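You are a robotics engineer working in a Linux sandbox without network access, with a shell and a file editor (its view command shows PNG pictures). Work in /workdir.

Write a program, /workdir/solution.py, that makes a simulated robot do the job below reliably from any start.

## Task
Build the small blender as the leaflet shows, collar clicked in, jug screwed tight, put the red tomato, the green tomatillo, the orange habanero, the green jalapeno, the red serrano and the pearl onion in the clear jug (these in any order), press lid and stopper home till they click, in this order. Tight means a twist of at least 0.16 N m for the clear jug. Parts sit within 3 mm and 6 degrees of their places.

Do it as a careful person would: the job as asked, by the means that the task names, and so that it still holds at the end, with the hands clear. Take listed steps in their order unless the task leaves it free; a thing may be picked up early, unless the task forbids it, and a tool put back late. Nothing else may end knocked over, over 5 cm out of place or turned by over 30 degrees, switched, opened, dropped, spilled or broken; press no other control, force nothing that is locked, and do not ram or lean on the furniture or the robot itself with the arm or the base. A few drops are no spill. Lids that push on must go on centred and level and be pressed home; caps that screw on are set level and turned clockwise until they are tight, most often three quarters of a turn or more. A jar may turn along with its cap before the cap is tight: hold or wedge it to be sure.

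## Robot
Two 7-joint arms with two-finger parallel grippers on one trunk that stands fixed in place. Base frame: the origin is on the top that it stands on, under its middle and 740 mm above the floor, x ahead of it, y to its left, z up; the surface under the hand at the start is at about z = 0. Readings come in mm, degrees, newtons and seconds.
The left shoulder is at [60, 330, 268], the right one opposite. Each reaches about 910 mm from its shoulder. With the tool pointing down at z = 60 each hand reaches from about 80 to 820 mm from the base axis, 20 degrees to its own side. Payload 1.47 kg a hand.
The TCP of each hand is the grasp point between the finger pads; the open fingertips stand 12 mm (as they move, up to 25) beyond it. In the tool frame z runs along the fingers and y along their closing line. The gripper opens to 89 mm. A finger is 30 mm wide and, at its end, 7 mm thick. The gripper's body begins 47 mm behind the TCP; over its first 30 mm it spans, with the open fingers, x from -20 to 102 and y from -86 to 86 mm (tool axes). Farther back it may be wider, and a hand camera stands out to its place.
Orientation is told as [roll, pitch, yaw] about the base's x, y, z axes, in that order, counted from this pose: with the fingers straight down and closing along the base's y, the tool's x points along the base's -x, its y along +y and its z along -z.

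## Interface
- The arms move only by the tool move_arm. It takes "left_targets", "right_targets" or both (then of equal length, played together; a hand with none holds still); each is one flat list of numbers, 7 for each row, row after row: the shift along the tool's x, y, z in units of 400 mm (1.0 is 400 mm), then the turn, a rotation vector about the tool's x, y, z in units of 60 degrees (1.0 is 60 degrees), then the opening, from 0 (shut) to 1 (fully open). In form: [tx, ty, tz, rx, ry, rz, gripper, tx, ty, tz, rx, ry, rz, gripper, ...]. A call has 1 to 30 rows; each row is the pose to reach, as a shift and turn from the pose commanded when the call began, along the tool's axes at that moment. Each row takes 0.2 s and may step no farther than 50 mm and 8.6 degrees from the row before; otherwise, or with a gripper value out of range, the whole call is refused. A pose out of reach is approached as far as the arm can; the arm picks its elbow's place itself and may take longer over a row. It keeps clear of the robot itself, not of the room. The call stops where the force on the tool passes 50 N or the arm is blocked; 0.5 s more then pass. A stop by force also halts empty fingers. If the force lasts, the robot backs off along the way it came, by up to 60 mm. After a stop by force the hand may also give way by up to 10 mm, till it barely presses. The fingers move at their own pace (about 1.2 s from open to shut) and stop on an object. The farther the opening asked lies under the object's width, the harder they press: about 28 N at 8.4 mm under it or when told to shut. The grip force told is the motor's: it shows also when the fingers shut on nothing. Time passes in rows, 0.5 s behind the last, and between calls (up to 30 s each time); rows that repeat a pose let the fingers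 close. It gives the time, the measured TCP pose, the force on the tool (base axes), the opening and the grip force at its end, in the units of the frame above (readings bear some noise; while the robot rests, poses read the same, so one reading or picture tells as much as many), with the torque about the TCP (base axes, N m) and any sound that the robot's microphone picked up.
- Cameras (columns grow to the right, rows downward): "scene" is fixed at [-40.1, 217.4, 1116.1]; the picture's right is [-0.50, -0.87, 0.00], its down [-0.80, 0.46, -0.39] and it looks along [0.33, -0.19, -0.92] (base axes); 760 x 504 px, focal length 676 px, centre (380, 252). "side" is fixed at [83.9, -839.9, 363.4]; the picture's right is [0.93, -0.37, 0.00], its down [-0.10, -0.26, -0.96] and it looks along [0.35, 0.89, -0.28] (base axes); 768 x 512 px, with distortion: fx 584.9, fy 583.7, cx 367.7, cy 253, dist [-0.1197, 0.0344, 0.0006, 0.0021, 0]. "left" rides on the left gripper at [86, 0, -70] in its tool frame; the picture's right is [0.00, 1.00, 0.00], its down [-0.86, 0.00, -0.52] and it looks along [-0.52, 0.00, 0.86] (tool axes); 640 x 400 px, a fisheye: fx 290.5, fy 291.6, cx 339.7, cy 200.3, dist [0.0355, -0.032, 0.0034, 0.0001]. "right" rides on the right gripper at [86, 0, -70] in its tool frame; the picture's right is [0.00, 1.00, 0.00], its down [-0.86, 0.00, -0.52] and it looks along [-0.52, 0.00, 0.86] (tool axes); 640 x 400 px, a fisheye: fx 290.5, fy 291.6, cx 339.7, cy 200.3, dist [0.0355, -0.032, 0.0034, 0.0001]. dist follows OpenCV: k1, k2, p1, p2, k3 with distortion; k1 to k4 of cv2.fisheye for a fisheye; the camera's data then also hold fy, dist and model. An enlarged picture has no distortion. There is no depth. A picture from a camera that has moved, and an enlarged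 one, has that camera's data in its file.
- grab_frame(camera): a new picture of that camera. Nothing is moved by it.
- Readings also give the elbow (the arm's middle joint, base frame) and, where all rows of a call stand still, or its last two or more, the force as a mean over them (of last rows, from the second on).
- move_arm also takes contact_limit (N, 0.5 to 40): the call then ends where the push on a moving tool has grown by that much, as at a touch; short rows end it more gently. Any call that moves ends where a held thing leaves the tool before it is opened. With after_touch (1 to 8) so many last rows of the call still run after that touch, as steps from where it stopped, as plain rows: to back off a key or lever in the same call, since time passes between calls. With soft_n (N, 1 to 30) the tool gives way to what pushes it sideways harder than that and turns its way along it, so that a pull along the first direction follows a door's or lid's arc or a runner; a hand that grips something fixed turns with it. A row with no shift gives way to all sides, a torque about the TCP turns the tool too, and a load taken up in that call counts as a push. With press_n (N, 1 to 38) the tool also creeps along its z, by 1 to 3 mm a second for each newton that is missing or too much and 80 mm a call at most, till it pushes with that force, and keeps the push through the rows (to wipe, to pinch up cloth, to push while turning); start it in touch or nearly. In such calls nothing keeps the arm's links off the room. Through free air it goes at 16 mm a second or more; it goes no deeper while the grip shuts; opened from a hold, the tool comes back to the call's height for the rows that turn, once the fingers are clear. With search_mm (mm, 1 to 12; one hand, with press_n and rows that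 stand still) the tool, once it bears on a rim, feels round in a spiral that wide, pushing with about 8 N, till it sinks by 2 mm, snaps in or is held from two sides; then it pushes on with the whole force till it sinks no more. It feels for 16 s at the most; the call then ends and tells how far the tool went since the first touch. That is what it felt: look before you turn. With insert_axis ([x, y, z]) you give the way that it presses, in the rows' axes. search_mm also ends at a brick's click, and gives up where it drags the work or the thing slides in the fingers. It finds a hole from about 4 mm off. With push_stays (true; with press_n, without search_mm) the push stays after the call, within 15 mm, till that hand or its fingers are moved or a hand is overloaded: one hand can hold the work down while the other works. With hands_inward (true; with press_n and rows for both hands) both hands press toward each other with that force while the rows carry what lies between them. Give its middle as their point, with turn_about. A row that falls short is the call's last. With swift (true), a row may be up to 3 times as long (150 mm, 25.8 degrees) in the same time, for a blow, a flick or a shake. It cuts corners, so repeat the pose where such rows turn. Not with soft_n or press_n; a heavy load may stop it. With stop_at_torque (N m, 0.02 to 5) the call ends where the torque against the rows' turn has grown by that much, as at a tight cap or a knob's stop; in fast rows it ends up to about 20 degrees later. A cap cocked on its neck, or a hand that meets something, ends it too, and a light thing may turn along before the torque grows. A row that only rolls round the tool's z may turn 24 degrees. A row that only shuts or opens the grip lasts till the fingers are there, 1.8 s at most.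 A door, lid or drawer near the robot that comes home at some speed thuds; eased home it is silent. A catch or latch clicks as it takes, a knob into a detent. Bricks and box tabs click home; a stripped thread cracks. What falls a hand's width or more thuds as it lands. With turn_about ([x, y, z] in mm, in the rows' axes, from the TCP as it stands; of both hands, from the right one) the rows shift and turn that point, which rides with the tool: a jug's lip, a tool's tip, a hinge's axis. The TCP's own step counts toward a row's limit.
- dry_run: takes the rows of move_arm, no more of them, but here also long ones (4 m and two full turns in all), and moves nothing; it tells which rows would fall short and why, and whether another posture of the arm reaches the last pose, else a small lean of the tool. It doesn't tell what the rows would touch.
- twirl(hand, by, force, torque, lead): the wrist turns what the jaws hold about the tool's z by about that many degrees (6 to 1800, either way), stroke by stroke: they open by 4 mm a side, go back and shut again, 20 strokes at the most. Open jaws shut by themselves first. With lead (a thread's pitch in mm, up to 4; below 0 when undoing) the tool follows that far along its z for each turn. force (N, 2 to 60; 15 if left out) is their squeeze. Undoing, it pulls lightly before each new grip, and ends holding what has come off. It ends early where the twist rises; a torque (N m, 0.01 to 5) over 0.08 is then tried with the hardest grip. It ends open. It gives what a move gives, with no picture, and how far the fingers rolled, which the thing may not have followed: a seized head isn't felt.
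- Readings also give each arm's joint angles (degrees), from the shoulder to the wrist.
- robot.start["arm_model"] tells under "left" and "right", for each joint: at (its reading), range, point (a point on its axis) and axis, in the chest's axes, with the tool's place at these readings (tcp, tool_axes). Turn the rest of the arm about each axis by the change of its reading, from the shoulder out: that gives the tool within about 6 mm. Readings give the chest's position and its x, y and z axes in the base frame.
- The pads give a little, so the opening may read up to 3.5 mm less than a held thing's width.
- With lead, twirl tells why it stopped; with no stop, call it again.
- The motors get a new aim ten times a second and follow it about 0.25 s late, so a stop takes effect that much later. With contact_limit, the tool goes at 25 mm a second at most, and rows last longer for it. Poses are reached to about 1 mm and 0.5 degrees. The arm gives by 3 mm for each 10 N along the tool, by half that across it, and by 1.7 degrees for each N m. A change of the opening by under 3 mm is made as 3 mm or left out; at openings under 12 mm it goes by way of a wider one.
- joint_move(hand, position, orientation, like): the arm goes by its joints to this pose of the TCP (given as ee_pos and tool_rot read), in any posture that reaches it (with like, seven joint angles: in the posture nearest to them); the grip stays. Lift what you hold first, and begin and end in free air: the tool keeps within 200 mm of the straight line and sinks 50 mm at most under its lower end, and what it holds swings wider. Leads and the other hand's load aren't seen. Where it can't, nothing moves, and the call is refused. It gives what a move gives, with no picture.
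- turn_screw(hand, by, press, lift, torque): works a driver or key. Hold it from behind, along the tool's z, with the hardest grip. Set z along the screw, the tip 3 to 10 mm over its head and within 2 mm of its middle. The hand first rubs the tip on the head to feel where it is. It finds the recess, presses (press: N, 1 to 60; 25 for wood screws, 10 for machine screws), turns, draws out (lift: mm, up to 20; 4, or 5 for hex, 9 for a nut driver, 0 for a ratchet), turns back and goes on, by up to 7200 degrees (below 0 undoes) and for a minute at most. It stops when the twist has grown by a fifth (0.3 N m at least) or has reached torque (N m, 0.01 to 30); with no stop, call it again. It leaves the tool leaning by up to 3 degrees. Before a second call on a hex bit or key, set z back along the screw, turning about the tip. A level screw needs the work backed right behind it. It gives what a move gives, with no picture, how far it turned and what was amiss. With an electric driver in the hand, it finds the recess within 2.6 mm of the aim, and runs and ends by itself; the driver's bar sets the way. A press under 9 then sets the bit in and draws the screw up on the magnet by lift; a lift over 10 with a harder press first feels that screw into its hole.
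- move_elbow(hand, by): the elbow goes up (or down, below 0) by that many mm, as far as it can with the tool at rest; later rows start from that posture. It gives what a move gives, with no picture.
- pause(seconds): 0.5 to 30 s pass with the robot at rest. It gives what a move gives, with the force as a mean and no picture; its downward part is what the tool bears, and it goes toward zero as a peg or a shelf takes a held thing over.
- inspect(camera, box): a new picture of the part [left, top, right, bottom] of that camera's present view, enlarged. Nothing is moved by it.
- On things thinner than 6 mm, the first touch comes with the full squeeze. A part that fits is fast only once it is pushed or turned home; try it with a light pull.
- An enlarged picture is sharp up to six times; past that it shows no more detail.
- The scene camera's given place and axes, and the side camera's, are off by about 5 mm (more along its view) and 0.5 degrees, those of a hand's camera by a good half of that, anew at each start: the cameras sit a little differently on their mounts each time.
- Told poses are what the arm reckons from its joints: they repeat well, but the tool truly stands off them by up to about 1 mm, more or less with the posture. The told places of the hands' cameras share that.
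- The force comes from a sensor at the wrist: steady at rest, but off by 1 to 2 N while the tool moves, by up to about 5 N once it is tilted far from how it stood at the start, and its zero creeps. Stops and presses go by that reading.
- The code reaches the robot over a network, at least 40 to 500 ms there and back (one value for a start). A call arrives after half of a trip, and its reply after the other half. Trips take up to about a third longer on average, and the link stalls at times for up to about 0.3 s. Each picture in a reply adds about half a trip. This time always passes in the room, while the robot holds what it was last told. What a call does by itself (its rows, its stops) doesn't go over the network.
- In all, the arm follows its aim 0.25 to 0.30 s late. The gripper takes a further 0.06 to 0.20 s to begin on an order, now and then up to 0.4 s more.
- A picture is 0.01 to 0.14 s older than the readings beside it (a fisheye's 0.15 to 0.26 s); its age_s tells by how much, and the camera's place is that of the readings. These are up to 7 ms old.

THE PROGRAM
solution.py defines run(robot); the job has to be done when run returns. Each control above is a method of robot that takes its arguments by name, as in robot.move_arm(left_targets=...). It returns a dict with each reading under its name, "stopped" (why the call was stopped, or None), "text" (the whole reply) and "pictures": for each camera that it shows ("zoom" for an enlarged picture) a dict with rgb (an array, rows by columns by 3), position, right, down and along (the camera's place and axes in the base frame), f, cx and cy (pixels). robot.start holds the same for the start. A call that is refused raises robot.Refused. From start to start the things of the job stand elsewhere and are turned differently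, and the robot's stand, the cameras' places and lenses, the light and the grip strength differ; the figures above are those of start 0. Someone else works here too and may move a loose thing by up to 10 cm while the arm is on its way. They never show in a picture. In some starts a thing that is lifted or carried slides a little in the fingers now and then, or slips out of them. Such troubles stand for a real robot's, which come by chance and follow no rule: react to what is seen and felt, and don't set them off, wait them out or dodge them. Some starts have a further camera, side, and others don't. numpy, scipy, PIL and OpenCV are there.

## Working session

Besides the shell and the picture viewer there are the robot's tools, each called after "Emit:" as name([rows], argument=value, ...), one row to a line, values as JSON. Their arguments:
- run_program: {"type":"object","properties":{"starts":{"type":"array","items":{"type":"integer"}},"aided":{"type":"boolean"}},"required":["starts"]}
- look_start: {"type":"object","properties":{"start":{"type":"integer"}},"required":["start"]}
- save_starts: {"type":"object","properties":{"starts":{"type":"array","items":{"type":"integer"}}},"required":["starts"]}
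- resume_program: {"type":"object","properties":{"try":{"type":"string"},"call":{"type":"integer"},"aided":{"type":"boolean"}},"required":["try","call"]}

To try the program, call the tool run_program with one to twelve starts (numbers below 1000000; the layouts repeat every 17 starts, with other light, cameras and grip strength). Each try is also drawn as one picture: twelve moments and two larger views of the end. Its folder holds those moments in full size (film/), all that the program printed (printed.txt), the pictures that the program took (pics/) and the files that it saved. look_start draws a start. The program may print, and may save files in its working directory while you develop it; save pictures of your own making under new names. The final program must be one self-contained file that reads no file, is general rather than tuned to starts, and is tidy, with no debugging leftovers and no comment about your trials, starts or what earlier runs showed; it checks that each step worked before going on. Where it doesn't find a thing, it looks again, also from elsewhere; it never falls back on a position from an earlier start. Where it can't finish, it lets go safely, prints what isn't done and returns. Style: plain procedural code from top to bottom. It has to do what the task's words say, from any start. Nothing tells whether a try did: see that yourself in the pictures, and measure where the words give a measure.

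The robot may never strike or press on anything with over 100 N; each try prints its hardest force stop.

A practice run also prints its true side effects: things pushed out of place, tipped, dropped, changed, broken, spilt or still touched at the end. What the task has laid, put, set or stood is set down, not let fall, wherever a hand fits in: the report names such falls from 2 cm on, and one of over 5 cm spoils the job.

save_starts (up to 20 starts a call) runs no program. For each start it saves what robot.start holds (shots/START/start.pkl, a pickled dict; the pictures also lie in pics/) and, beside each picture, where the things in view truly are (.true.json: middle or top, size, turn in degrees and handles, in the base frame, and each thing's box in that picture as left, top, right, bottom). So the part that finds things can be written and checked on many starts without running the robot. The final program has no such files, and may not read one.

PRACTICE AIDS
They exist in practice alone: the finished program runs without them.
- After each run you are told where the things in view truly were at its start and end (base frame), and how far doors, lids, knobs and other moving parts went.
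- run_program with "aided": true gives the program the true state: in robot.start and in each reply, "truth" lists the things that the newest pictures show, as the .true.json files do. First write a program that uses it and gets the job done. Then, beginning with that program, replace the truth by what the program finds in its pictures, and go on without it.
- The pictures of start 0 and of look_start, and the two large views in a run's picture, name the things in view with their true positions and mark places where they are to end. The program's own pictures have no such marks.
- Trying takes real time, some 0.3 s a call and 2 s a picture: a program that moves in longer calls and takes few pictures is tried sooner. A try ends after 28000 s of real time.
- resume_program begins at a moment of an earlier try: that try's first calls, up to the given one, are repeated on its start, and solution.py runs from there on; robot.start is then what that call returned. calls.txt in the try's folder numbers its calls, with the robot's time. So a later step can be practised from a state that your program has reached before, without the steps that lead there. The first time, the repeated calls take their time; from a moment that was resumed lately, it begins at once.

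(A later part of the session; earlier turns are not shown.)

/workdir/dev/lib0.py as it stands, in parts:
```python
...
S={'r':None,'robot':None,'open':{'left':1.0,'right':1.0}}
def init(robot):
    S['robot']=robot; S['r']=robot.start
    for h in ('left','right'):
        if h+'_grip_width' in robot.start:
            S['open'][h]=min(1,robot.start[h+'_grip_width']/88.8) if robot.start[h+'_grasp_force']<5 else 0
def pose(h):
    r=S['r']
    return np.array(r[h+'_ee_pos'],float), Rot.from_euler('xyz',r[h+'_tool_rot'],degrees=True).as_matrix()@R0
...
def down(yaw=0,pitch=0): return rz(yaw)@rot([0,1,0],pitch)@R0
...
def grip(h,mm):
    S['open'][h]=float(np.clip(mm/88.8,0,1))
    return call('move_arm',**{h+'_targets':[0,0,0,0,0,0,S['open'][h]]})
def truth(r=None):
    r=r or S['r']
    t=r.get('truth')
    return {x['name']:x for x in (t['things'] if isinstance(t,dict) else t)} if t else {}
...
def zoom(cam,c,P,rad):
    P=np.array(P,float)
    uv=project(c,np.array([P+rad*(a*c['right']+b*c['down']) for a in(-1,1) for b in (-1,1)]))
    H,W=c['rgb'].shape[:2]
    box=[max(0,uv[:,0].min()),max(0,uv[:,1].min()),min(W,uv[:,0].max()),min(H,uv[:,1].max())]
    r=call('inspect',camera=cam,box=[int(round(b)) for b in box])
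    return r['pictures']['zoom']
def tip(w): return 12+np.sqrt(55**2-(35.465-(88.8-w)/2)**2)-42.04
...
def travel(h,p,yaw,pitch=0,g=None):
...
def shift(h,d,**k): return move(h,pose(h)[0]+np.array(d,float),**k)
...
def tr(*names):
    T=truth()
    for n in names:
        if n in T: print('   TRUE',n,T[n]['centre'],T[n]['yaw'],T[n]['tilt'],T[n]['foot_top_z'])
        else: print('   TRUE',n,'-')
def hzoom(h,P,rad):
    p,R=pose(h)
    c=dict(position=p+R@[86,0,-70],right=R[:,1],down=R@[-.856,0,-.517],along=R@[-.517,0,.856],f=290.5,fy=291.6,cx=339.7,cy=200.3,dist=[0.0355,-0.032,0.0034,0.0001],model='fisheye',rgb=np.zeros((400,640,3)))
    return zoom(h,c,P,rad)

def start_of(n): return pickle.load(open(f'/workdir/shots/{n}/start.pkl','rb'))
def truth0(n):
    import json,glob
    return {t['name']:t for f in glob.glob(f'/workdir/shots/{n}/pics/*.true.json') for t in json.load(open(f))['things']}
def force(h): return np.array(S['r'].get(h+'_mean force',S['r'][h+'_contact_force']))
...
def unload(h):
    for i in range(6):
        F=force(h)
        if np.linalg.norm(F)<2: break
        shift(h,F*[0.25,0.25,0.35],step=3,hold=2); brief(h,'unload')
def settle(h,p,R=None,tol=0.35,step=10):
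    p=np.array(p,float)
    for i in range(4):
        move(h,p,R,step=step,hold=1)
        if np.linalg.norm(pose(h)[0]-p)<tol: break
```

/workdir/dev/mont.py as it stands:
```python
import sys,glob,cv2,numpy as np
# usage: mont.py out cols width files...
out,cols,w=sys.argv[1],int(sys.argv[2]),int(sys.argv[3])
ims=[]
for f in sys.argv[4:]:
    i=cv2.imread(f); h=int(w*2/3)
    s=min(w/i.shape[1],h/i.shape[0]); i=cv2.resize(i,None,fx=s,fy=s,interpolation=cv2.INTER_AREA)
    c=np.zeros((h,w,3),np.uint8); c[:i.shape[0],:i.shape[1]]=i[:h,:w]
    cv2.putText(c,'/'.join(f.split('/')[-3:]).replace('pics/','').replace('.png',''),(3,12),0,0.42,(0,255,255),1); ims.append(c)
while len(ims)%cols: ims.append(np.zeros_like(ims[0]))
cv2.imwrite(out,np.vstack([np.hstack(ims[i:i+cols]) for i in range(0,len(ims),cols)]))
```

View /workdir/my/a.png

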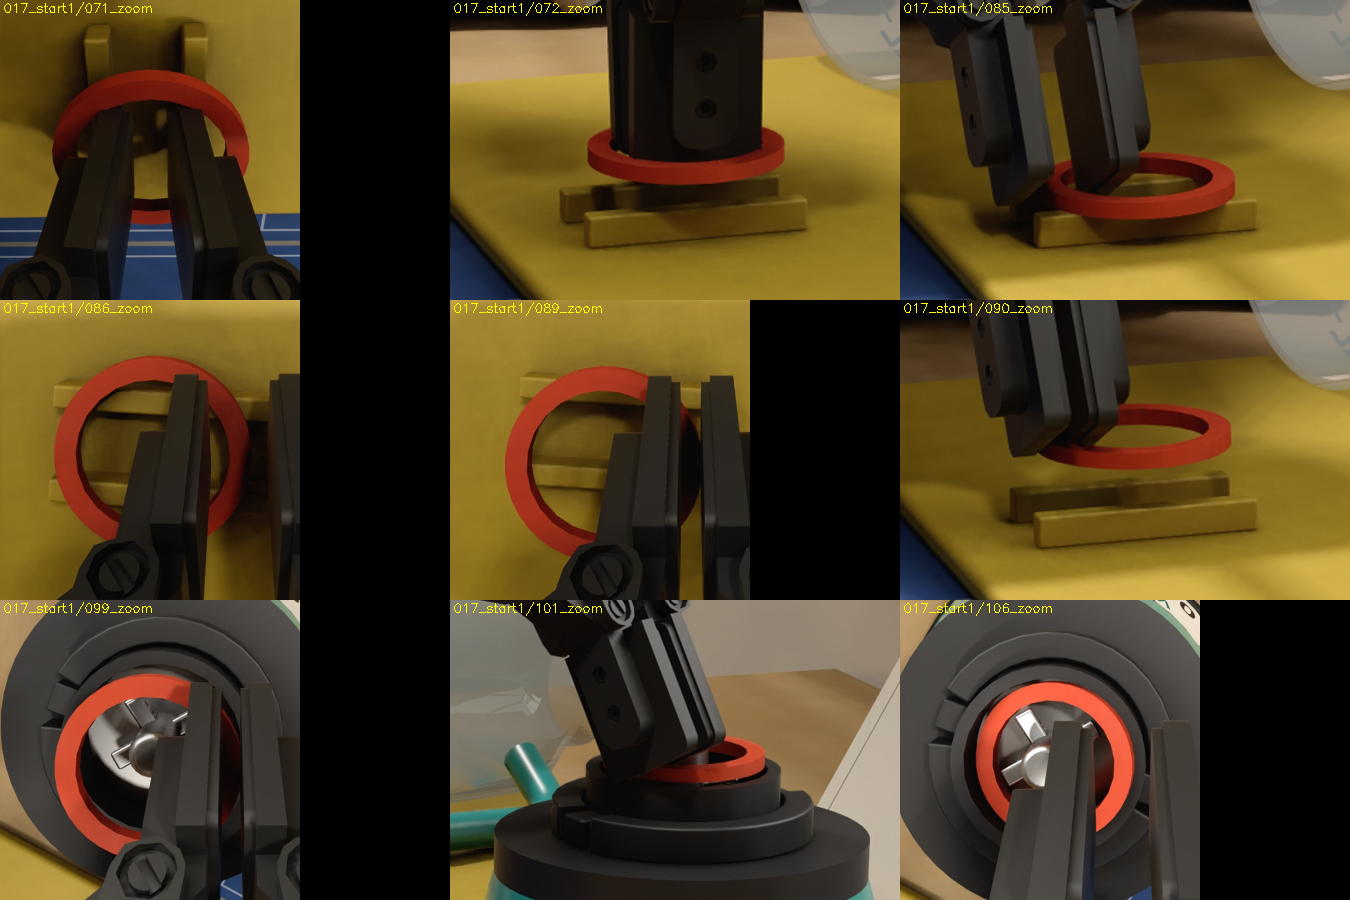

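```bash
cd /workdir && ls && ls dev runs && cat dev/lib0.py && cat mk.sh
```

```text
dev
mk.sh
my
pics
runs
shots
solution.py
start0
tools_list.py
dev:
e1.py
e10.py
e11.py
e12.py
e2.py
e3.py
e4.py
e5.py
e6.py
e7.py
e8.py
e9.py
k1.py
lib0.py
mont.py

runs:
002_start16
003_start1
004_start1
005_start1
006_start1
007_start1
008_start1
009_start1
010_start1
011_start1
012_start1
013_start1
014_start1
015_start1
016_start1
017_start1
import time, pickle, os
import numpy as np, cv2
from scipy.spatial.transform import Rotation as Rot
np.set_printoptions(precision=2, suppress=True, linewidth=200)
R0=np.diag([-1.,1,-1])
S={'r':None,'robot':None,'open':{'left':1.0,'right':1.0}}
def init(robot):
    S['robot']=robot; S['r']=robot.start
    for h in ('left','right'):
        if h+'_grip_width' in robot.start:
            S['open'][h]=min(1,robot.start[h+'_grip_width']/88.8) if robot.start[h+'_grasp_force']<5 else 0
def pose(h):
    r=S['r']
    return np.array(r[h+'_ee_pos'],float), Rot.from_euler('xyz',r[h+'_tool_rot'],degrees=True).as_matrix()@R0
def rz(a): return Rot.from_euler('z',a,degrees=True).as_matrix()
def rot(axis,a): return Rot.from_rotvec(np.array(axis,float)/np.linalg.norm(axis)*np.radians(a)).as_matrix()
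def down(yaw=0,pitch=0): return rz(yaw)@rot([0,1,0],pitch)@R0
def call(name,**k):
    r=getattr(S['robot'],name)(**k)
    if 'left_ee_pos' in r:
        S['r']=r
        std=('ee_pos','tool_rot','contact_force','ft_torque','grip_width','grasp_force','joint angles','elbow','mean force')
        for l in r['text'].split('\n'):
            if not l.startswith(tuple(h+'_'+x for h in ('left','right') for x in std)+('chest','time_s','left joints','right joints','stopped in')): print('   >>',name,l[:300])
    return r
def brief(h,tag=''):
    r=S['r']
    extra=[l for l in r['text'].split('\n') if not l.startswith(('left_','right_','chest','time_s','left joints','right joints','stopped in'))]
    print(f"{tag} t={r['time_s']} {h} p={r[h+'_ee_pos']} r={r[h+'_tool_rot']} F={r[h+'_contact_force']} T={r[h+'_ft_torque']} w={r[h+'_grip_width']} g={r[h+'_grasp_force']} stop={(r['stopped'] or '')[:90]}")
def move(h,p=None,R=None,g=None,step=40,turn=7,hold=0,**k):
    p0,Q=pose(h)
    p=p0 if p is None else np.array(p,float); R=Q if R is None else R
    if g is not None: S['open'][h]=g
    d=Q.T@(p-p0); w=Rot.from_matrix(Q.T@R).as_rotvec(degrees=True)
    n=int(max(1,np.ceil(np.linalg.norm(d)/step),np.ceil(np.linalg.norm(w)/turn)))
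    if n+hold>30:
        f=0.5
        move(h,p0+f*(p-p0),Q@Rot.from_rotvec(f*w,degrees=True).as_matrix(),g,step,turn,0,**k)
        if S['r']['stopped']: return S['r']
        return move(h,p,R,g,step,turn,hold,**k)
    rows=[]
    for i in list(range(1,n+1))+[n]*hold:
        rows+=list(d*i/n/400)+list(w*i/n/60)+[S['open'][h]]
    return call('move_arm',**{h+'_targets':[float(x) for x in rows]},**k)
def grip(h,mm):
    S['open'][h]=float(np.clip(mm/88.8,0,1))
    return call('move_arm',**{h+'_targets':[0,0,0,0,0,0,S['open'][h]]})
def truth(r=None):
    r=r or S['r']
    t=r.get('truth')
    return {x['name']:x for x in (t['things'] if isinstance(t,dict) else t)} if t else {}
def project(c,P):
    P=np.asarray(P,float)-c['position']
    x,y,z=P@c['right'],P@c['down'],P@c['along']
    f,fy=c['f'],c.get('fy',c['f'])
    if c.get('model')=='fisheye':
        r=np.hypot(x,y)+1e-9; t=np.arctan2(r,z); k=c['dist']
        s=t*(1+k[0]*t**2+k[1]*t**4+k[2]*t**6+k[3]*t**8)/r
        x,y=x*s,y*s
    else:
        x,y=x/z,y/z
        if c.get('model')=='radial':
            k=c['dist']; r2=x*x+y*y; s=1+k[0]*r2+k[1]*r2**2+k[4]*r2**3
            x,y=x*s+2*k[2]*x*y+k[3]*(r2+2*x*x),y*s+k[2]*(r2+2*y*y)+2*k[3]*x*y
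    return np.stack([c['cx']+f*x,c['cy']+fy*y],-1)
def frame(cam):
    r=call('grab_frame',camera=cam)
    return r['pictures'][cam],r
def zoom(cam,c,P,rad):
    P=np.array(P,float)
    uv=project(c,np.array([P+rad*(a*c['right']+b*c['down']) for a in(-1,1) for b in (-1,1)]))
    H,W=c['rgb'].shape[:2]
    box=[max(0,uv[:,0].min()),max(0,uv[:,1].min()),min(W,uv[:,0].max()),min(H,uv[:,1].max())]
    r=call('inspect',camera=cam,box=[int(round(b)) for b in box])
    return r['pictures']['zoom']
def tip(w): return 12+np.sqrt(55**2-(35.465-(88.8-w)/2)**2)-42.04
def fk(model,q):
    R=np.eye(3); t=np.zeros(3); pts=[]; axes=[]
    for a0,p,ax,a in zip(model['at'],model['point'],model['axis'],q):
        p=np.array(p); ax=np.array(ax)/np.linalg.norm(ax)
        pts.append(R@p+t); axes.append(R@ax)
        Q=Rot.from_rotvec(ax*np.radians(a-a0)).as_matrix()
        t=t+R@(p-Q@p); R=R@Q
    off=np.array([0,0,268.])
    return R@np.array(model['tcp'])+t+off, R@np.array(model['tool_axes']).T, np.array(pts)+off, np.array(axes)
def rpy(R): return [float(a) for a in Rot.from_matrix(R@R0).as_euler('xyz',degrees=True)]
SH={'left':np.array([60,330,268.]),'right':np.array([60,-330,268.])}
def wrap(a): return (a+180)%360-180
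def azim(h,p): return np.degrees(np.arctan2(p[1]-SH[h][1],p[0]-SH[h][0]))
def follow(h,poses,g=None,**k):
    if g is not None: S['open'][h]=g
    i=0
    while i<len(poses):
        p0,Q=pose(h); rows=[]
        for p,R in poses[i:i+30]:
            w=Rot.from_matrix(Q.T@R).as_rotvec(degrees=True)
            if np.linalg.norm(w)>160: break
            rows+=list(Q.T@(p-p0)/400)+list(w/60)+[S['open'][h]]; i+=1
        r=call('move_arm',**{h+'_targets':[float(x) for x in rows]},**k)
        if r['stopped']: return r
    return r
def ypr(h):
    p,R=pose(h); y=R[:,1]
    yaw=np.degrees(np.arctan2(-y[0],y[1])); Q=rz(-yaw)@R@R0
    return yaw,np.degrees(np.arctan2(Q[0,2],Q[0,0]))
def travel(h,p,yaw,pitch=0,g=None):
    p=np.array(p,float); p0,R=pose(h); y0,pi0=ypr(h)
    a0,a1=azim(h,p0),azim(h,p)
    r0,r1=np.linalg.norm((p0-SH[h])[:2]),np.linalg.norm((p-SH[h])[:2])
    s0=wrap(y0-a0-180); j7=S['r'][h+'_joint angles'][6]*(1 if h=='right' else -1)
    if abs(s0)>120 and s0*j7>0: s0-=360*np.sign(s0)
    s1=wrap(yaw-a1-180)
    n=int(max(1,np.ceil(max(np.linalg.norm([r1-r0,max(r0,r1)*np.radians(a1-a0),p[2]-p0[2]])/40,np.hypot(s1+a1-s0-a0,pitch-pi0)/7))))
    P=[]
    for t in np.arange(1,n+1)/n:
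        a=a0+t*(a1-a0); r=r0+t*(r1-r0)
        P.append((np.array([SH[h][0]+r*np.cos(np.radians(a)),SH[h][1]+r*np.sin(np.radians(a)),p0[2]+t*(p[2]-p0[2])]),down(a+180+s0+t*(s1-s0),pi0+t*(pitch-pi0))))
    return follow(h,P,g)
def shift(h,d,**k): return move(h,pose(h)[0]+np.array(d,float),**k)
def still(h,n,**k): return call('move_arm',**{h+'_targets':[0,0,0,0,0,0,S['open'][h]]*n},**k)
def near_yaw(h,p,yaw,per): 
    c=azim(h,p)+180
    return c+(yaw-c+per/2)%per-per/2
def tr(*names):
    T=truth()
    for n in names:
        if n in T: print('   TRUE',n,T[n]['centre'],T[n]['yaw'],T[n]['tilt'],T[n]['foot_top_z'])
        else: print('   TRUE',n,'-')
def hzoom(h,P,rad):
    p,R=pose(h)
    c=dict(position=p+R@[86,0,-70],right=R[:,1],down=R@[-.856,0,-.517],along=R@[-.517,0,.856],f=290.5,fy=291.6,cx=339.7,cy=200.3,dist=[0.0355,-0.032,0.0034,0.0001],model='fisheye',rgb=np.zeros((400,640,3)))
    return zoom(h,c,P,rad)

def start_of(n): return pickle.load(open(f'/workdir/shots/{n}/start.pkl','rb'))
def truth0(n):
    import json,glob
    return {t['name']:t for f in glob.glob(f'/workdir/shots/{n}/pics/*.true.json') for t in json.load(open(f))['things']}
def force(h): return np.array(S['r'].get(h+'_mean force',S['r'][h+'_contact_force']))
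def press(h,forces,name=None,gain=0.3,**k):
    for f in forces:
        F=force(h); d=np.array([F[0],F[1],0])*gain; Q=pose(h)[1]
        r=call('move_arm',**{h+'_targets':(list(map(float,Q.T@d/400))+[0,0,0,S['open'][h]])*4},press_n=f,**k); brief(h,f'press{f}')
        if name: tr(name)
        if 'snap' in str(r.get('heard')) or 'click' in str(r.get('heard')): return True
def unload(h):
    for i in range(6):
        F=force(h)
        if np.linalg.norm(F)<2: break
        shift(h,F*[0.25,0.25,0.35],step=3,hold=2); brief(h,'unload')
def settle(h,p,R=None,tol=0.35,step=10):
    p=np.array(p,float)
    for i in range(4):
        move(h,p,R,step=step,hold=1)
        if np.linalg.norm(pose(h)[0]-p)<tol: break
#!/bin/bash
cd /workdir; cat dev/lib0.py dev/$1.py > solution.py
```

```bash
cd /workdir && cat dev/e12.py; echo ------; cat dev/e7.py 2>/dev/null | head -120
```

```text
def run(robot):
    init(robot); T=truth0(1); h='left'; side=start_of(1)['pictures']['side']
    M=np.array([401.6,-173,103])
    shift(h,[0,0,30])
    def rep(tag):
        t=truth()['red gasket']; print(tag,'g',S['r']['left_grasp_force'],'w',S['r']['left_grip_width'],t['centre'],t['tilt'],t['foot_top_z'],pose(h)[0],force(h))
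    # inside
    C=np.array(truth()['red gasket']['centre']); grip(h,2)
    settle(h,[C[0],C[1],22+tip(2)],tol=0.7); shift(h,[0,0,-9],step=1.5,contact_limit=1.5); rep('in touch')
    for w in (8,12,16): grip(h,w); rep('in open')
    shift(h,[0,0,12],step=3); rep('in lift'); hzoom(h,pose(h)[0]-[0,0,20],35); zoom('side',side,C+[0,0,10],35)
    shift(h,[0,0,-9],step=3); grip(h,2); rep('in rel'); shift(h,[0,0,20])
    # wall
    th=28; R=down(95,th); rho=3
    corner=np.array([-12*np.sign((R@[-1,0,0])[2]*-1),0,tip(6)-rho])
    off=R@corner-[0,0,rho]
    C=np.array(truth()['red gasket']['centre']); y=R[:,1]; x=np.cross(y,[0,0,1]); x*=np.sign(x@off*0+x@(R@[corner[0],0,0]))
    P=C+y*21+x*3; P[2]=16
    print(off,P)
    move(h,P-off+[0,0,15],R,g=14/88.8); settle(h,P-off+[0,0,5],R,tol=0.6); shift(h,[0,0,-5],step=1.5,contact_limit=1.5); rep('w low'); print((pose(h)[0]+off))
    zoom('side',side,C+[0,0,10],35); hzoom(h,C,35)
    grip(h,0); rep('w grip'); shift(h,[0,0,12],step=3); rep('w lift'); hzoom(h,C+[0,0,12],35); zoom('side',side,C+[0,0,10],35)
    shift(h,[0,0,140]); rep('w up'); p,R=pose(h); o=R.T@(np.array(truth()['red gasket']['centre'])-p); print('in tool',o)
    R=down(120,th)
    travel(h,M+[0,0,60]-R@o,120,th); settle(h,M+[0,0,27]-R@o,R); rep('above'); hzoom(h,M+[0,0,15],40)
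    shift(h,[0,0,-18],step=2,contact_limit=1.5); rep('touch'); zoom('side',side,M+[0,0,15],45)
    shift(h,[0,0,2]); grip(h,11); rep('open'); shift(h,[0,0,50]); hzoom(h,M,45); rep('end'); tr('steel rotor')
------
def run(robot):
    init(robot); T=truth0(1); h='left'; side=start_of(1)['pictures']['side']
    brief(h)
    for f in (12,16,20,24):
        r=still(h,5,press_n=f); brief(h,f'press{f}'); tr('black jug collar')
    r=still(h,5,press_n=10)
    move(h,None,rz(-3)@pose(h)[1],hold=3); brief(h,'turned'); tr('black jug collar','teal motor unit')
    for f in (12,16,20):
        r=still(h,5,press_n=f); brief(h,f'press{f}'); tr('black jug collar')
```

View /workdir/start0/pics/000_scene.png

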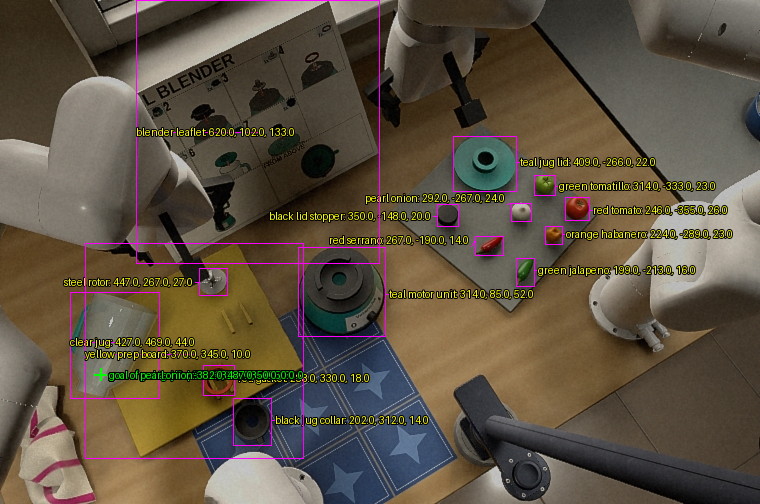

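```bash
cd /workdir && ls my runs/003_start1/pics runs/011_start1/pics runs/017_start1/pics; cat runs/017_start1/printed.txt | head -60; cat runs/010_start1/calls.txt | tail -20
```

```text
my:
a.png
b.png
scenes0.png
scenes1.png
scenes2.png

runs/003_start1/pics:
000_left.json
000_left.png
000_right.json
000_right.png
000_scene.json
000_scene.png
000_side.json
000_side.png
002_left.json
002_left.png
003_zoom.json
003_zoom.png
005_left.json
005_left.png
006_zoom.json
006_zoom.png
009_left.json
009_left.png
010_zoom.json
010_zoom.png
012_left.json
012_left.png
013_zoom.json
013_zoom.png
016_side.json
016_side.png
017_zoom.json
017_zoom.png
018_zoom.json
018_zoom.png
019_zoom.json
019_zoom.png
020_zoom.json
020_zoom.png
021_zoom.json
021_zoom.png
022_zoom.json
022_zoom.png

runs/011_start1/pics:
067_zoom.json
067_zoom.png
071_zoom.json
071_zoom.png
073_zoom.json
073_zoom.png
077_zoom.json
077_zoom.png
081_zoom.json
081_zoom.png
083_zoom.json
083_zoom.png
086_zoom.json
086_zoom.png

runs/017_start1/pics:
071_zoom.json
071_zoom.png
072_zoom.json
072_zoom.png
085_zoom.json
085_zoom.png
086_zoom.json
086_zoom.png
089_zoom.json
089_zoom.png
090_zoom.json
090_zoom.png
099_zoom.json
099_zoom.png
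101_zoom.json
101_zoom.png
106_zoom.json
106_zoom.png
in touch g 0.1 w 2.1 [295.0, 72.0, 18.0] 0 [16.0, 20.0] [294.7  71.7  37.6] [ 0.1  0.6 -0.1]
in open g 0.0 w 8.1 [295.0, 72.0, 18.0] 0 [16.0, 20.0] [294.8  71.7  37.7] [0.12 0.53 0.09]
in open g 0.1 w 12.9 [295.0, 72.0, 18.0] 0 [16.0, 20.0] [294.8  71.8  37.5] [ 0.21  0.35 -0.25]
in open g 0.2 w 16.5 [295.0, 72.0, 18.0] 0 [16.0, 20.0] [295.2  71.3  39.7] [-0.54  0.8   3.54]
in lift g 0.1 w 15.9 [295.0, 71.0, 27.0] 0 [25.0, 29.0] [295.   71.2  49.5] [ 0.2  0.2 -0.4]
in rel g 0.1 w 2.1 [295.0, 72.0, 18.0] 0 [16.0, 20.0] [295.2  72.   40.5] [-0.15  0.14  0.04]
[ -0.04   0.43 -27.74] [273.82  73.16  16.  ]
w low g 0.1 w 14.1 [295.0, 72.0, 18.0] 0 [16.0, 20.0] [274.3  72.4  43.8] [ 0.3  0.  -0.2]
[274.26  72.83  16.06]
w grip g 26.9 w 5.7 [295.0, 74.0, 18.0] 0 [16.0, 20.0] [274.3  72.6  43.7] [ 0.21 -0.07 -0.13]
w lift g 27.2 w 5.7 [295.0, 74.0, 30.0] 0 [28.0, 32.0] [274.   72.7  55.3] [ 0.4  0.2 -0.3]
w up g 26.7 w 5.7 [295.0, 74.0, 170.0] 0 [167.0, 172.0] [273.5  72.3 194.9] [ 0.5  0.1 -0.3]
in tool [-11.46 -21.64  22.03]
above g 27.2 w 5.7 [402.0, -174.0, 130.0] 1 [128.0, 132.0] [ 383.3 -184.   155.2] [ 0.2  0.1 -0.3]
touch g 26.9 w 5.7 [401.0, -174.0, 116.0] 0 [113.0, 118.0] [ 383.1 -184.2  141.1] [0.3 0.  0.4]
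open g 0.0 w 10.8 [400.0, -174.0, 110.0] 10 [104.0, 117.0] [ 383.  -184.3  143. ] [ 0.21  0.26 -0.33]
end g 0.1 w 10.8 [400.0, -174.0, 110.0] 10 [104.0, 117.0] [ 383.  -183.4  192.5] [ 0.3 -0.1 -0.2]
   TRUE steel rotor [402.0, -174.0, 105.0] -121.0 0 [86.0, 123.0]
33 54.5 s move_arm
34 55.9 s move_arm
35 57.5 s move_arm
36 59.1 s move_arm
37 61.8 s move_arm
38 62.8 s move_arm
39 66.0 s move_arm
40 67.5 s move_arm
41 68.7 s move_arm
42 71.3 s move_arm
43 72.7 s move_arm
44 74.1 s move_arm
45 75.5 s move_arm
46 75.7 s inspect
47 77.0 s move_arm
48 77.2 s inspect
49 78.9 s move_arm
50 79.2 s inspect
51 80.7 s move_arm
52 80.9 s inspect
```

```bash
cd /workdir && python3 dev/mont.py my/a.png 3 520 runs/017_start1/pics/*_zoom.png && python3 dev/mont.py my/b.png 3 520 runs/003_start1/pics/*_zoom.png
```

```text
(no output)
```

View /workdir/my/a.png

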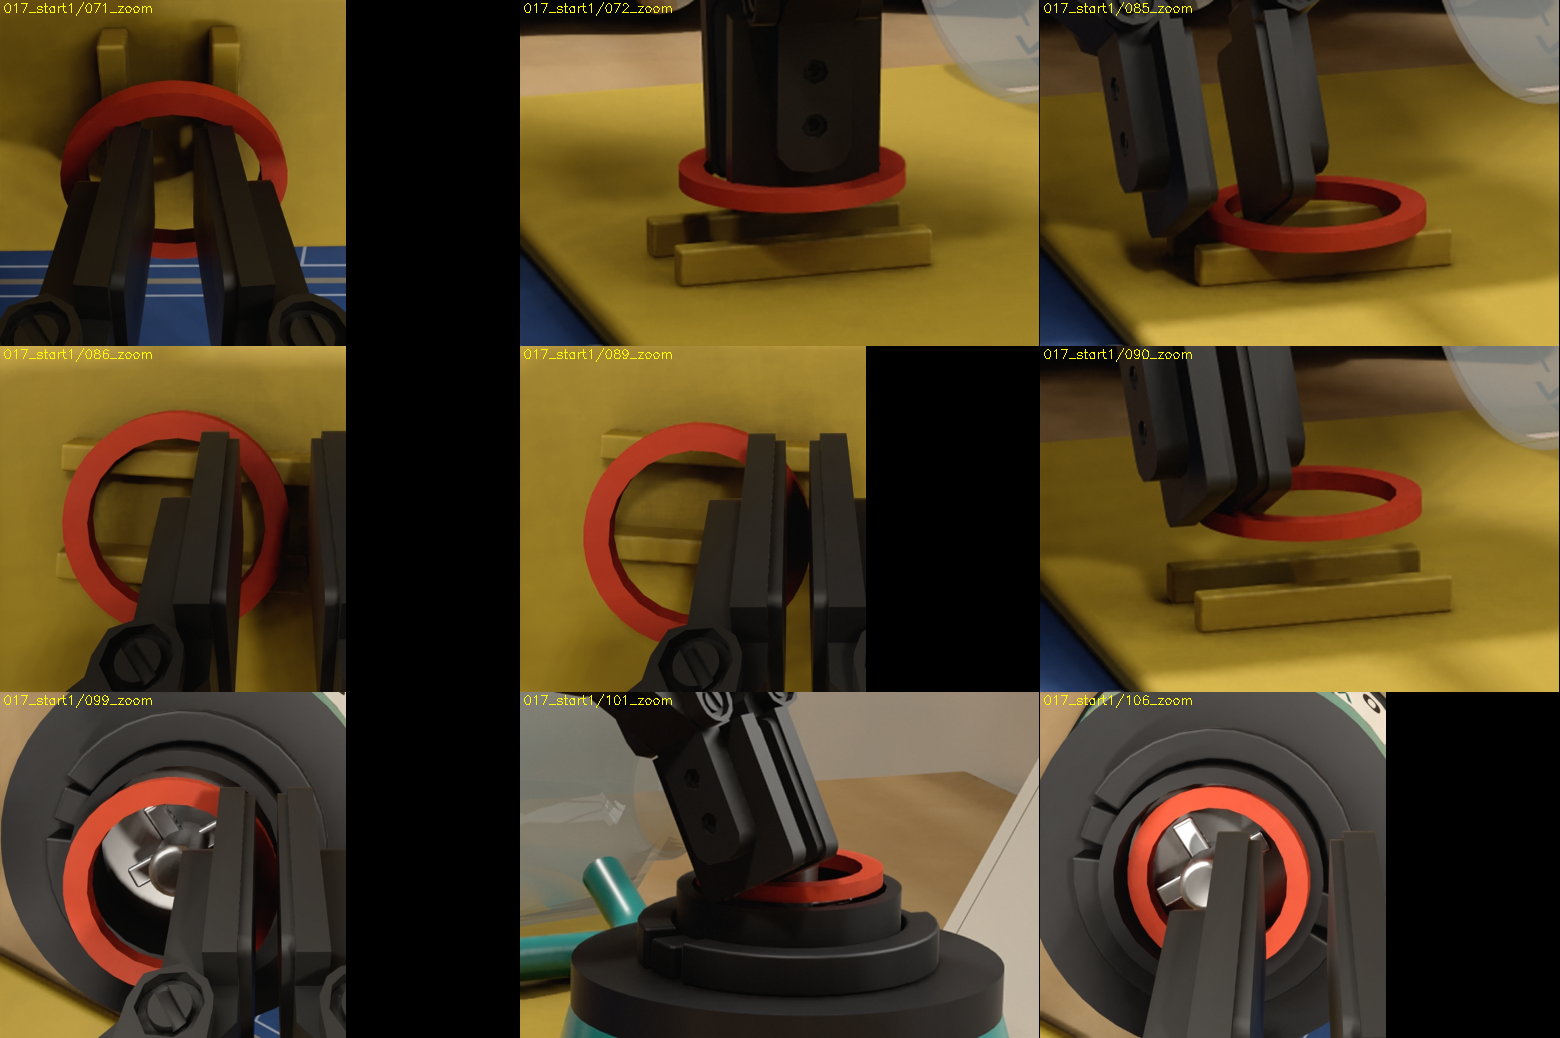

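View /workdir/my/b.png

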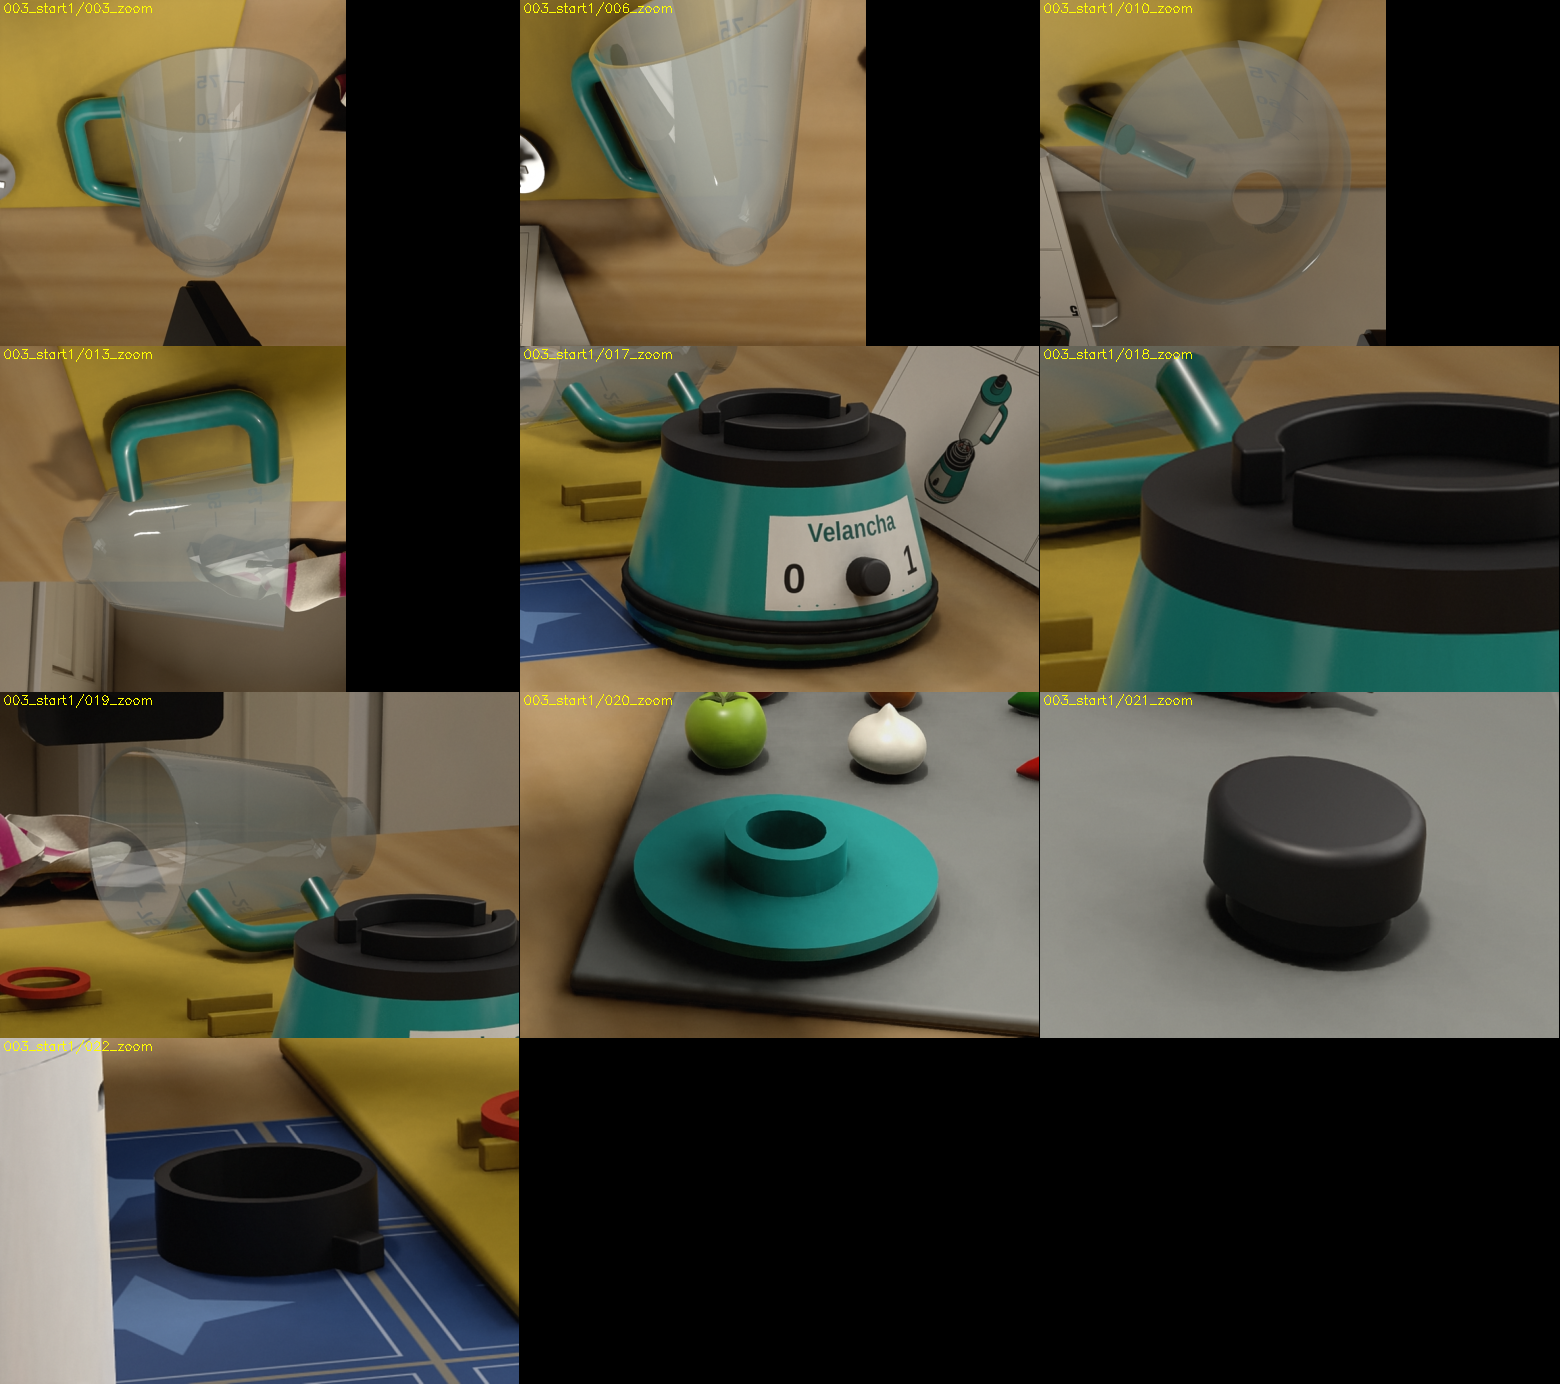

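```bash
cd /workdir && cat > dev/e13.py <<'EOF'
def run(robot):
    init(robot); T=truth0(1); h='left'; side=start_of(1)['pictures']['side']
    M=np.array([401.6,-173,103])
    shift(h,[0,0,30])
    def rep(tag):
        t=truth()['red gasket']; print(tag,'g',S['r']['left_grasp_force'],'w',S['r']['left_grip_width'],t['centre'],t['tilt'],t['foot_top_z'],pose(h)[0],force(h),S['r']['stopped'])
    C=np.array(truth()['red gasket']['centre']); grip(h,2)
    R=down(95)
    settle(h,[C[0],C[1],22+tip(2)],R,tol=0.7); shift(h,[0,0,-9],step=1.5,contact_limit=1.5); rep('in touch')
    unload(h)
    for w in (13,17): grip(h,w); rep('in open')
    shift(h,[0,0,12],step=3); rep('in lift'); hzoom(h,pose(h)[0]-[0,0,20],35); zoom('side',side,C+[0,0,10],35)
    shift(h,[0,0,130]); rep('up')
    R=down(120)
    travel(h,M+[0,0,70],120,0); settle(h,M+[0,0,27+25],R); rep('above'); hzoom(h,M+[0,0,15],40)
    shift(h,[0,0,-25],step=2,contact_limit=1.5); rep('touch'); zoom('side',side,M+[0,0,15],45); tr('steel rotor')
    shift(h,[0,0,1]); grip(h,13.5); rep('rel');zoom('side',side,M+[0,0,15],45); grip(h,17); rep('open'); shift(h,[0,0,50]); hzoom(h,M,45); rep('end'); tr('steel rotor')
EOF
./mk.sh e13
```

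```text
(no output)
```

Emit:
resume_program(try="010_start1", call=44, aided=true)

```text
start 1: the program ran to its end; ended at 106 s after 21 calls; force stops 0; side effects: mini gasket is still touched; picture: runs/018_start1/film.png
truly, at the start (base frame, mm): teal motor unit middle [402.0, -176.0, 52.0], turned 10.0 degrees; steel rotor middle [468.0, 58.0, 27.0], turned 179.0 degrees; red gasket middle [295.0, 72.0, 18.0], turned -89.0 degrees; black jug collar middle [203.0, 32.0, 10.0], turned -56.0 degrees; clear jug middle [456.0, 194.0, 44.0], turned -78.0 degrees; red tomato middle [264.0, -424.0, 26.0], turned 103.0 degrees; mini jug top [494.0, 225.0, 50.0], turned -78.0 degrees; green tomatillo middle [232.0, -488.0, 23.0], turned 103.0 degrees; orange habanero middle [326.0, -455.0, 23.0], turned 103.0 degrees; green jalapeno middle [399.0, -491.0, 16.0], turned 161.0 degrees; red serrano middle [368.0, -555.0, 14.0], turned 142.0 degrees; pearl onion middle [295.0, -519.0, 24.0], turned 63.0 degrees; teal jug lid middle [214.0, -603.0, 22.0], turned -117.0 degrees; black lid stopper middle [339.0, -644.0, 20.0], turned -117.0 degrees; blender leaflet middle [630.0, -158.0, 133.0], turned -90.0 degrees; yellow prep board middle [376.0, 88.0, 10.0], turned -89.0 degrees
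truly, at the end (base frame, mm): teal motor unit middle [402.0, -176.0, 52.0], turned 10.0 degrees; steel rotor middle [402.0, -174.0, 105.0], turned -121.0 degrees; red gasket middle [402.0, -173.0, 175.0], turned -63.0 degrees; black jug collar middle [402.0, -173.0, 102.0], turned 9.0 degrees; clear jug middle [457.0, 194.0, 45.0], turned -78.0 degrees; red tomato middle [264.0, -424.0, 26.0], turned 103.0 degrees; mini jug top [494.0, 224.0, 51.0], turned -78.0 degrees; green tomatillo middle [232.0, -488.0, 23.0], turned 103.0 degrees; orange habanero middle [326.0, -455.0, 23.0], turned 103.0 degrees; green jalapeno middle [399.0, -491.0, 16.0], turned 161.0 degrees; red serrano middle [368.0, -555.0, 14.0], turned 142.0 degrees; pearl onion middle [295.0, -519.0, 24.0], turned 63.0 degrees; teal jug lid middle [214.0, -603.0, 22.0], turned -117.0 degrees; black lid stopper middle [339.0, -644.0, 20.0], turned -117.0 degrees; blender leaflet middle [630.0, -158.0, 133.0], turned -90.0 degrees; yellow prep board middle [376.0, 88.0, 10.0], turned -89.0 degrees
in touch g 0.1 w 2.4 [295.0, 72.0, 18.0] 0 [16.0, 20.0] [295.3  71.6  40.8] [ 0.   0.3 -0.2] stopped in row 6 (left hand): the force on the tool changed by as much as was asked; the commanded pose now lies on the row's line, as far along as the tool got
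in open g 0.1 w 12.9 [295.0, 72.0, 18.0] 0 [16.0, 20.0] [295.4  71.3  41.2] [-0.06  0.21  0.49] None
in open g 0.1 w 17.1 [295.0, 72.0, 18.0] 0 [16.0, 20.0] [295.4  71.4  41.1] [ 0.14  0.19 -0.11] None
in lift g 0.0 w 17.1 [295.0, 72.0, 30.0] 0 [28.0, 32.0] [295.3  72.   53. ] [-0.3  0.3 -0.5] None
up g 0.1 w 17.1 [295.0, 73.0, 160.0] 0 [158.0, 162.0] [294.5  72.5 182.6] [ 0.2  0.2 -0.3] None
above g 0.1 w 17.1 [402.0, -173.0, 133.0] 1 [130.0, 135.0] [ 401.6 -172.9  155.2] [ 0.   0.2 -0.3] None
touch g 0.0 w 17.1 [402.0, -173.0, 124.0] 1 [121.0, 126.0] [ 401.9 -173.   146.6] [-0.1  0.7  0.7] stopped in row 7 (left hand): the force on the tool changed by as much as was asked; the commanded pose now lies on the row's line, as far along as the tool got
   TRUE steel rotor [402.0, -174.0, 105.0] -121.0 0 [86.0, 123.0]
rel g 0.1 w 12.3 [402.0, -173.0, 124.0] 1 [122.0, 127.0] [ 402.  -173.1  147.4] [ 0.03  0.17 -0.39] None
open g 0.0 w 17.7 [402.0, -173.0, 125.0] 1 [122.0, 127.0] [ 402.  -173.1  147.4] [ 0.03  0.17 -0.44] None
end g 0.1 w 17.7 [402.0, -173.0, 175.0] 1 [173.0, 177.0] [ 401.8 -172.4  197.9] [ 0.4  0.4 -0.1] None
   TRUE steel rotor [402.0, -174.0, 105.0] -121.0 0 [86.0, 123.0]
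```

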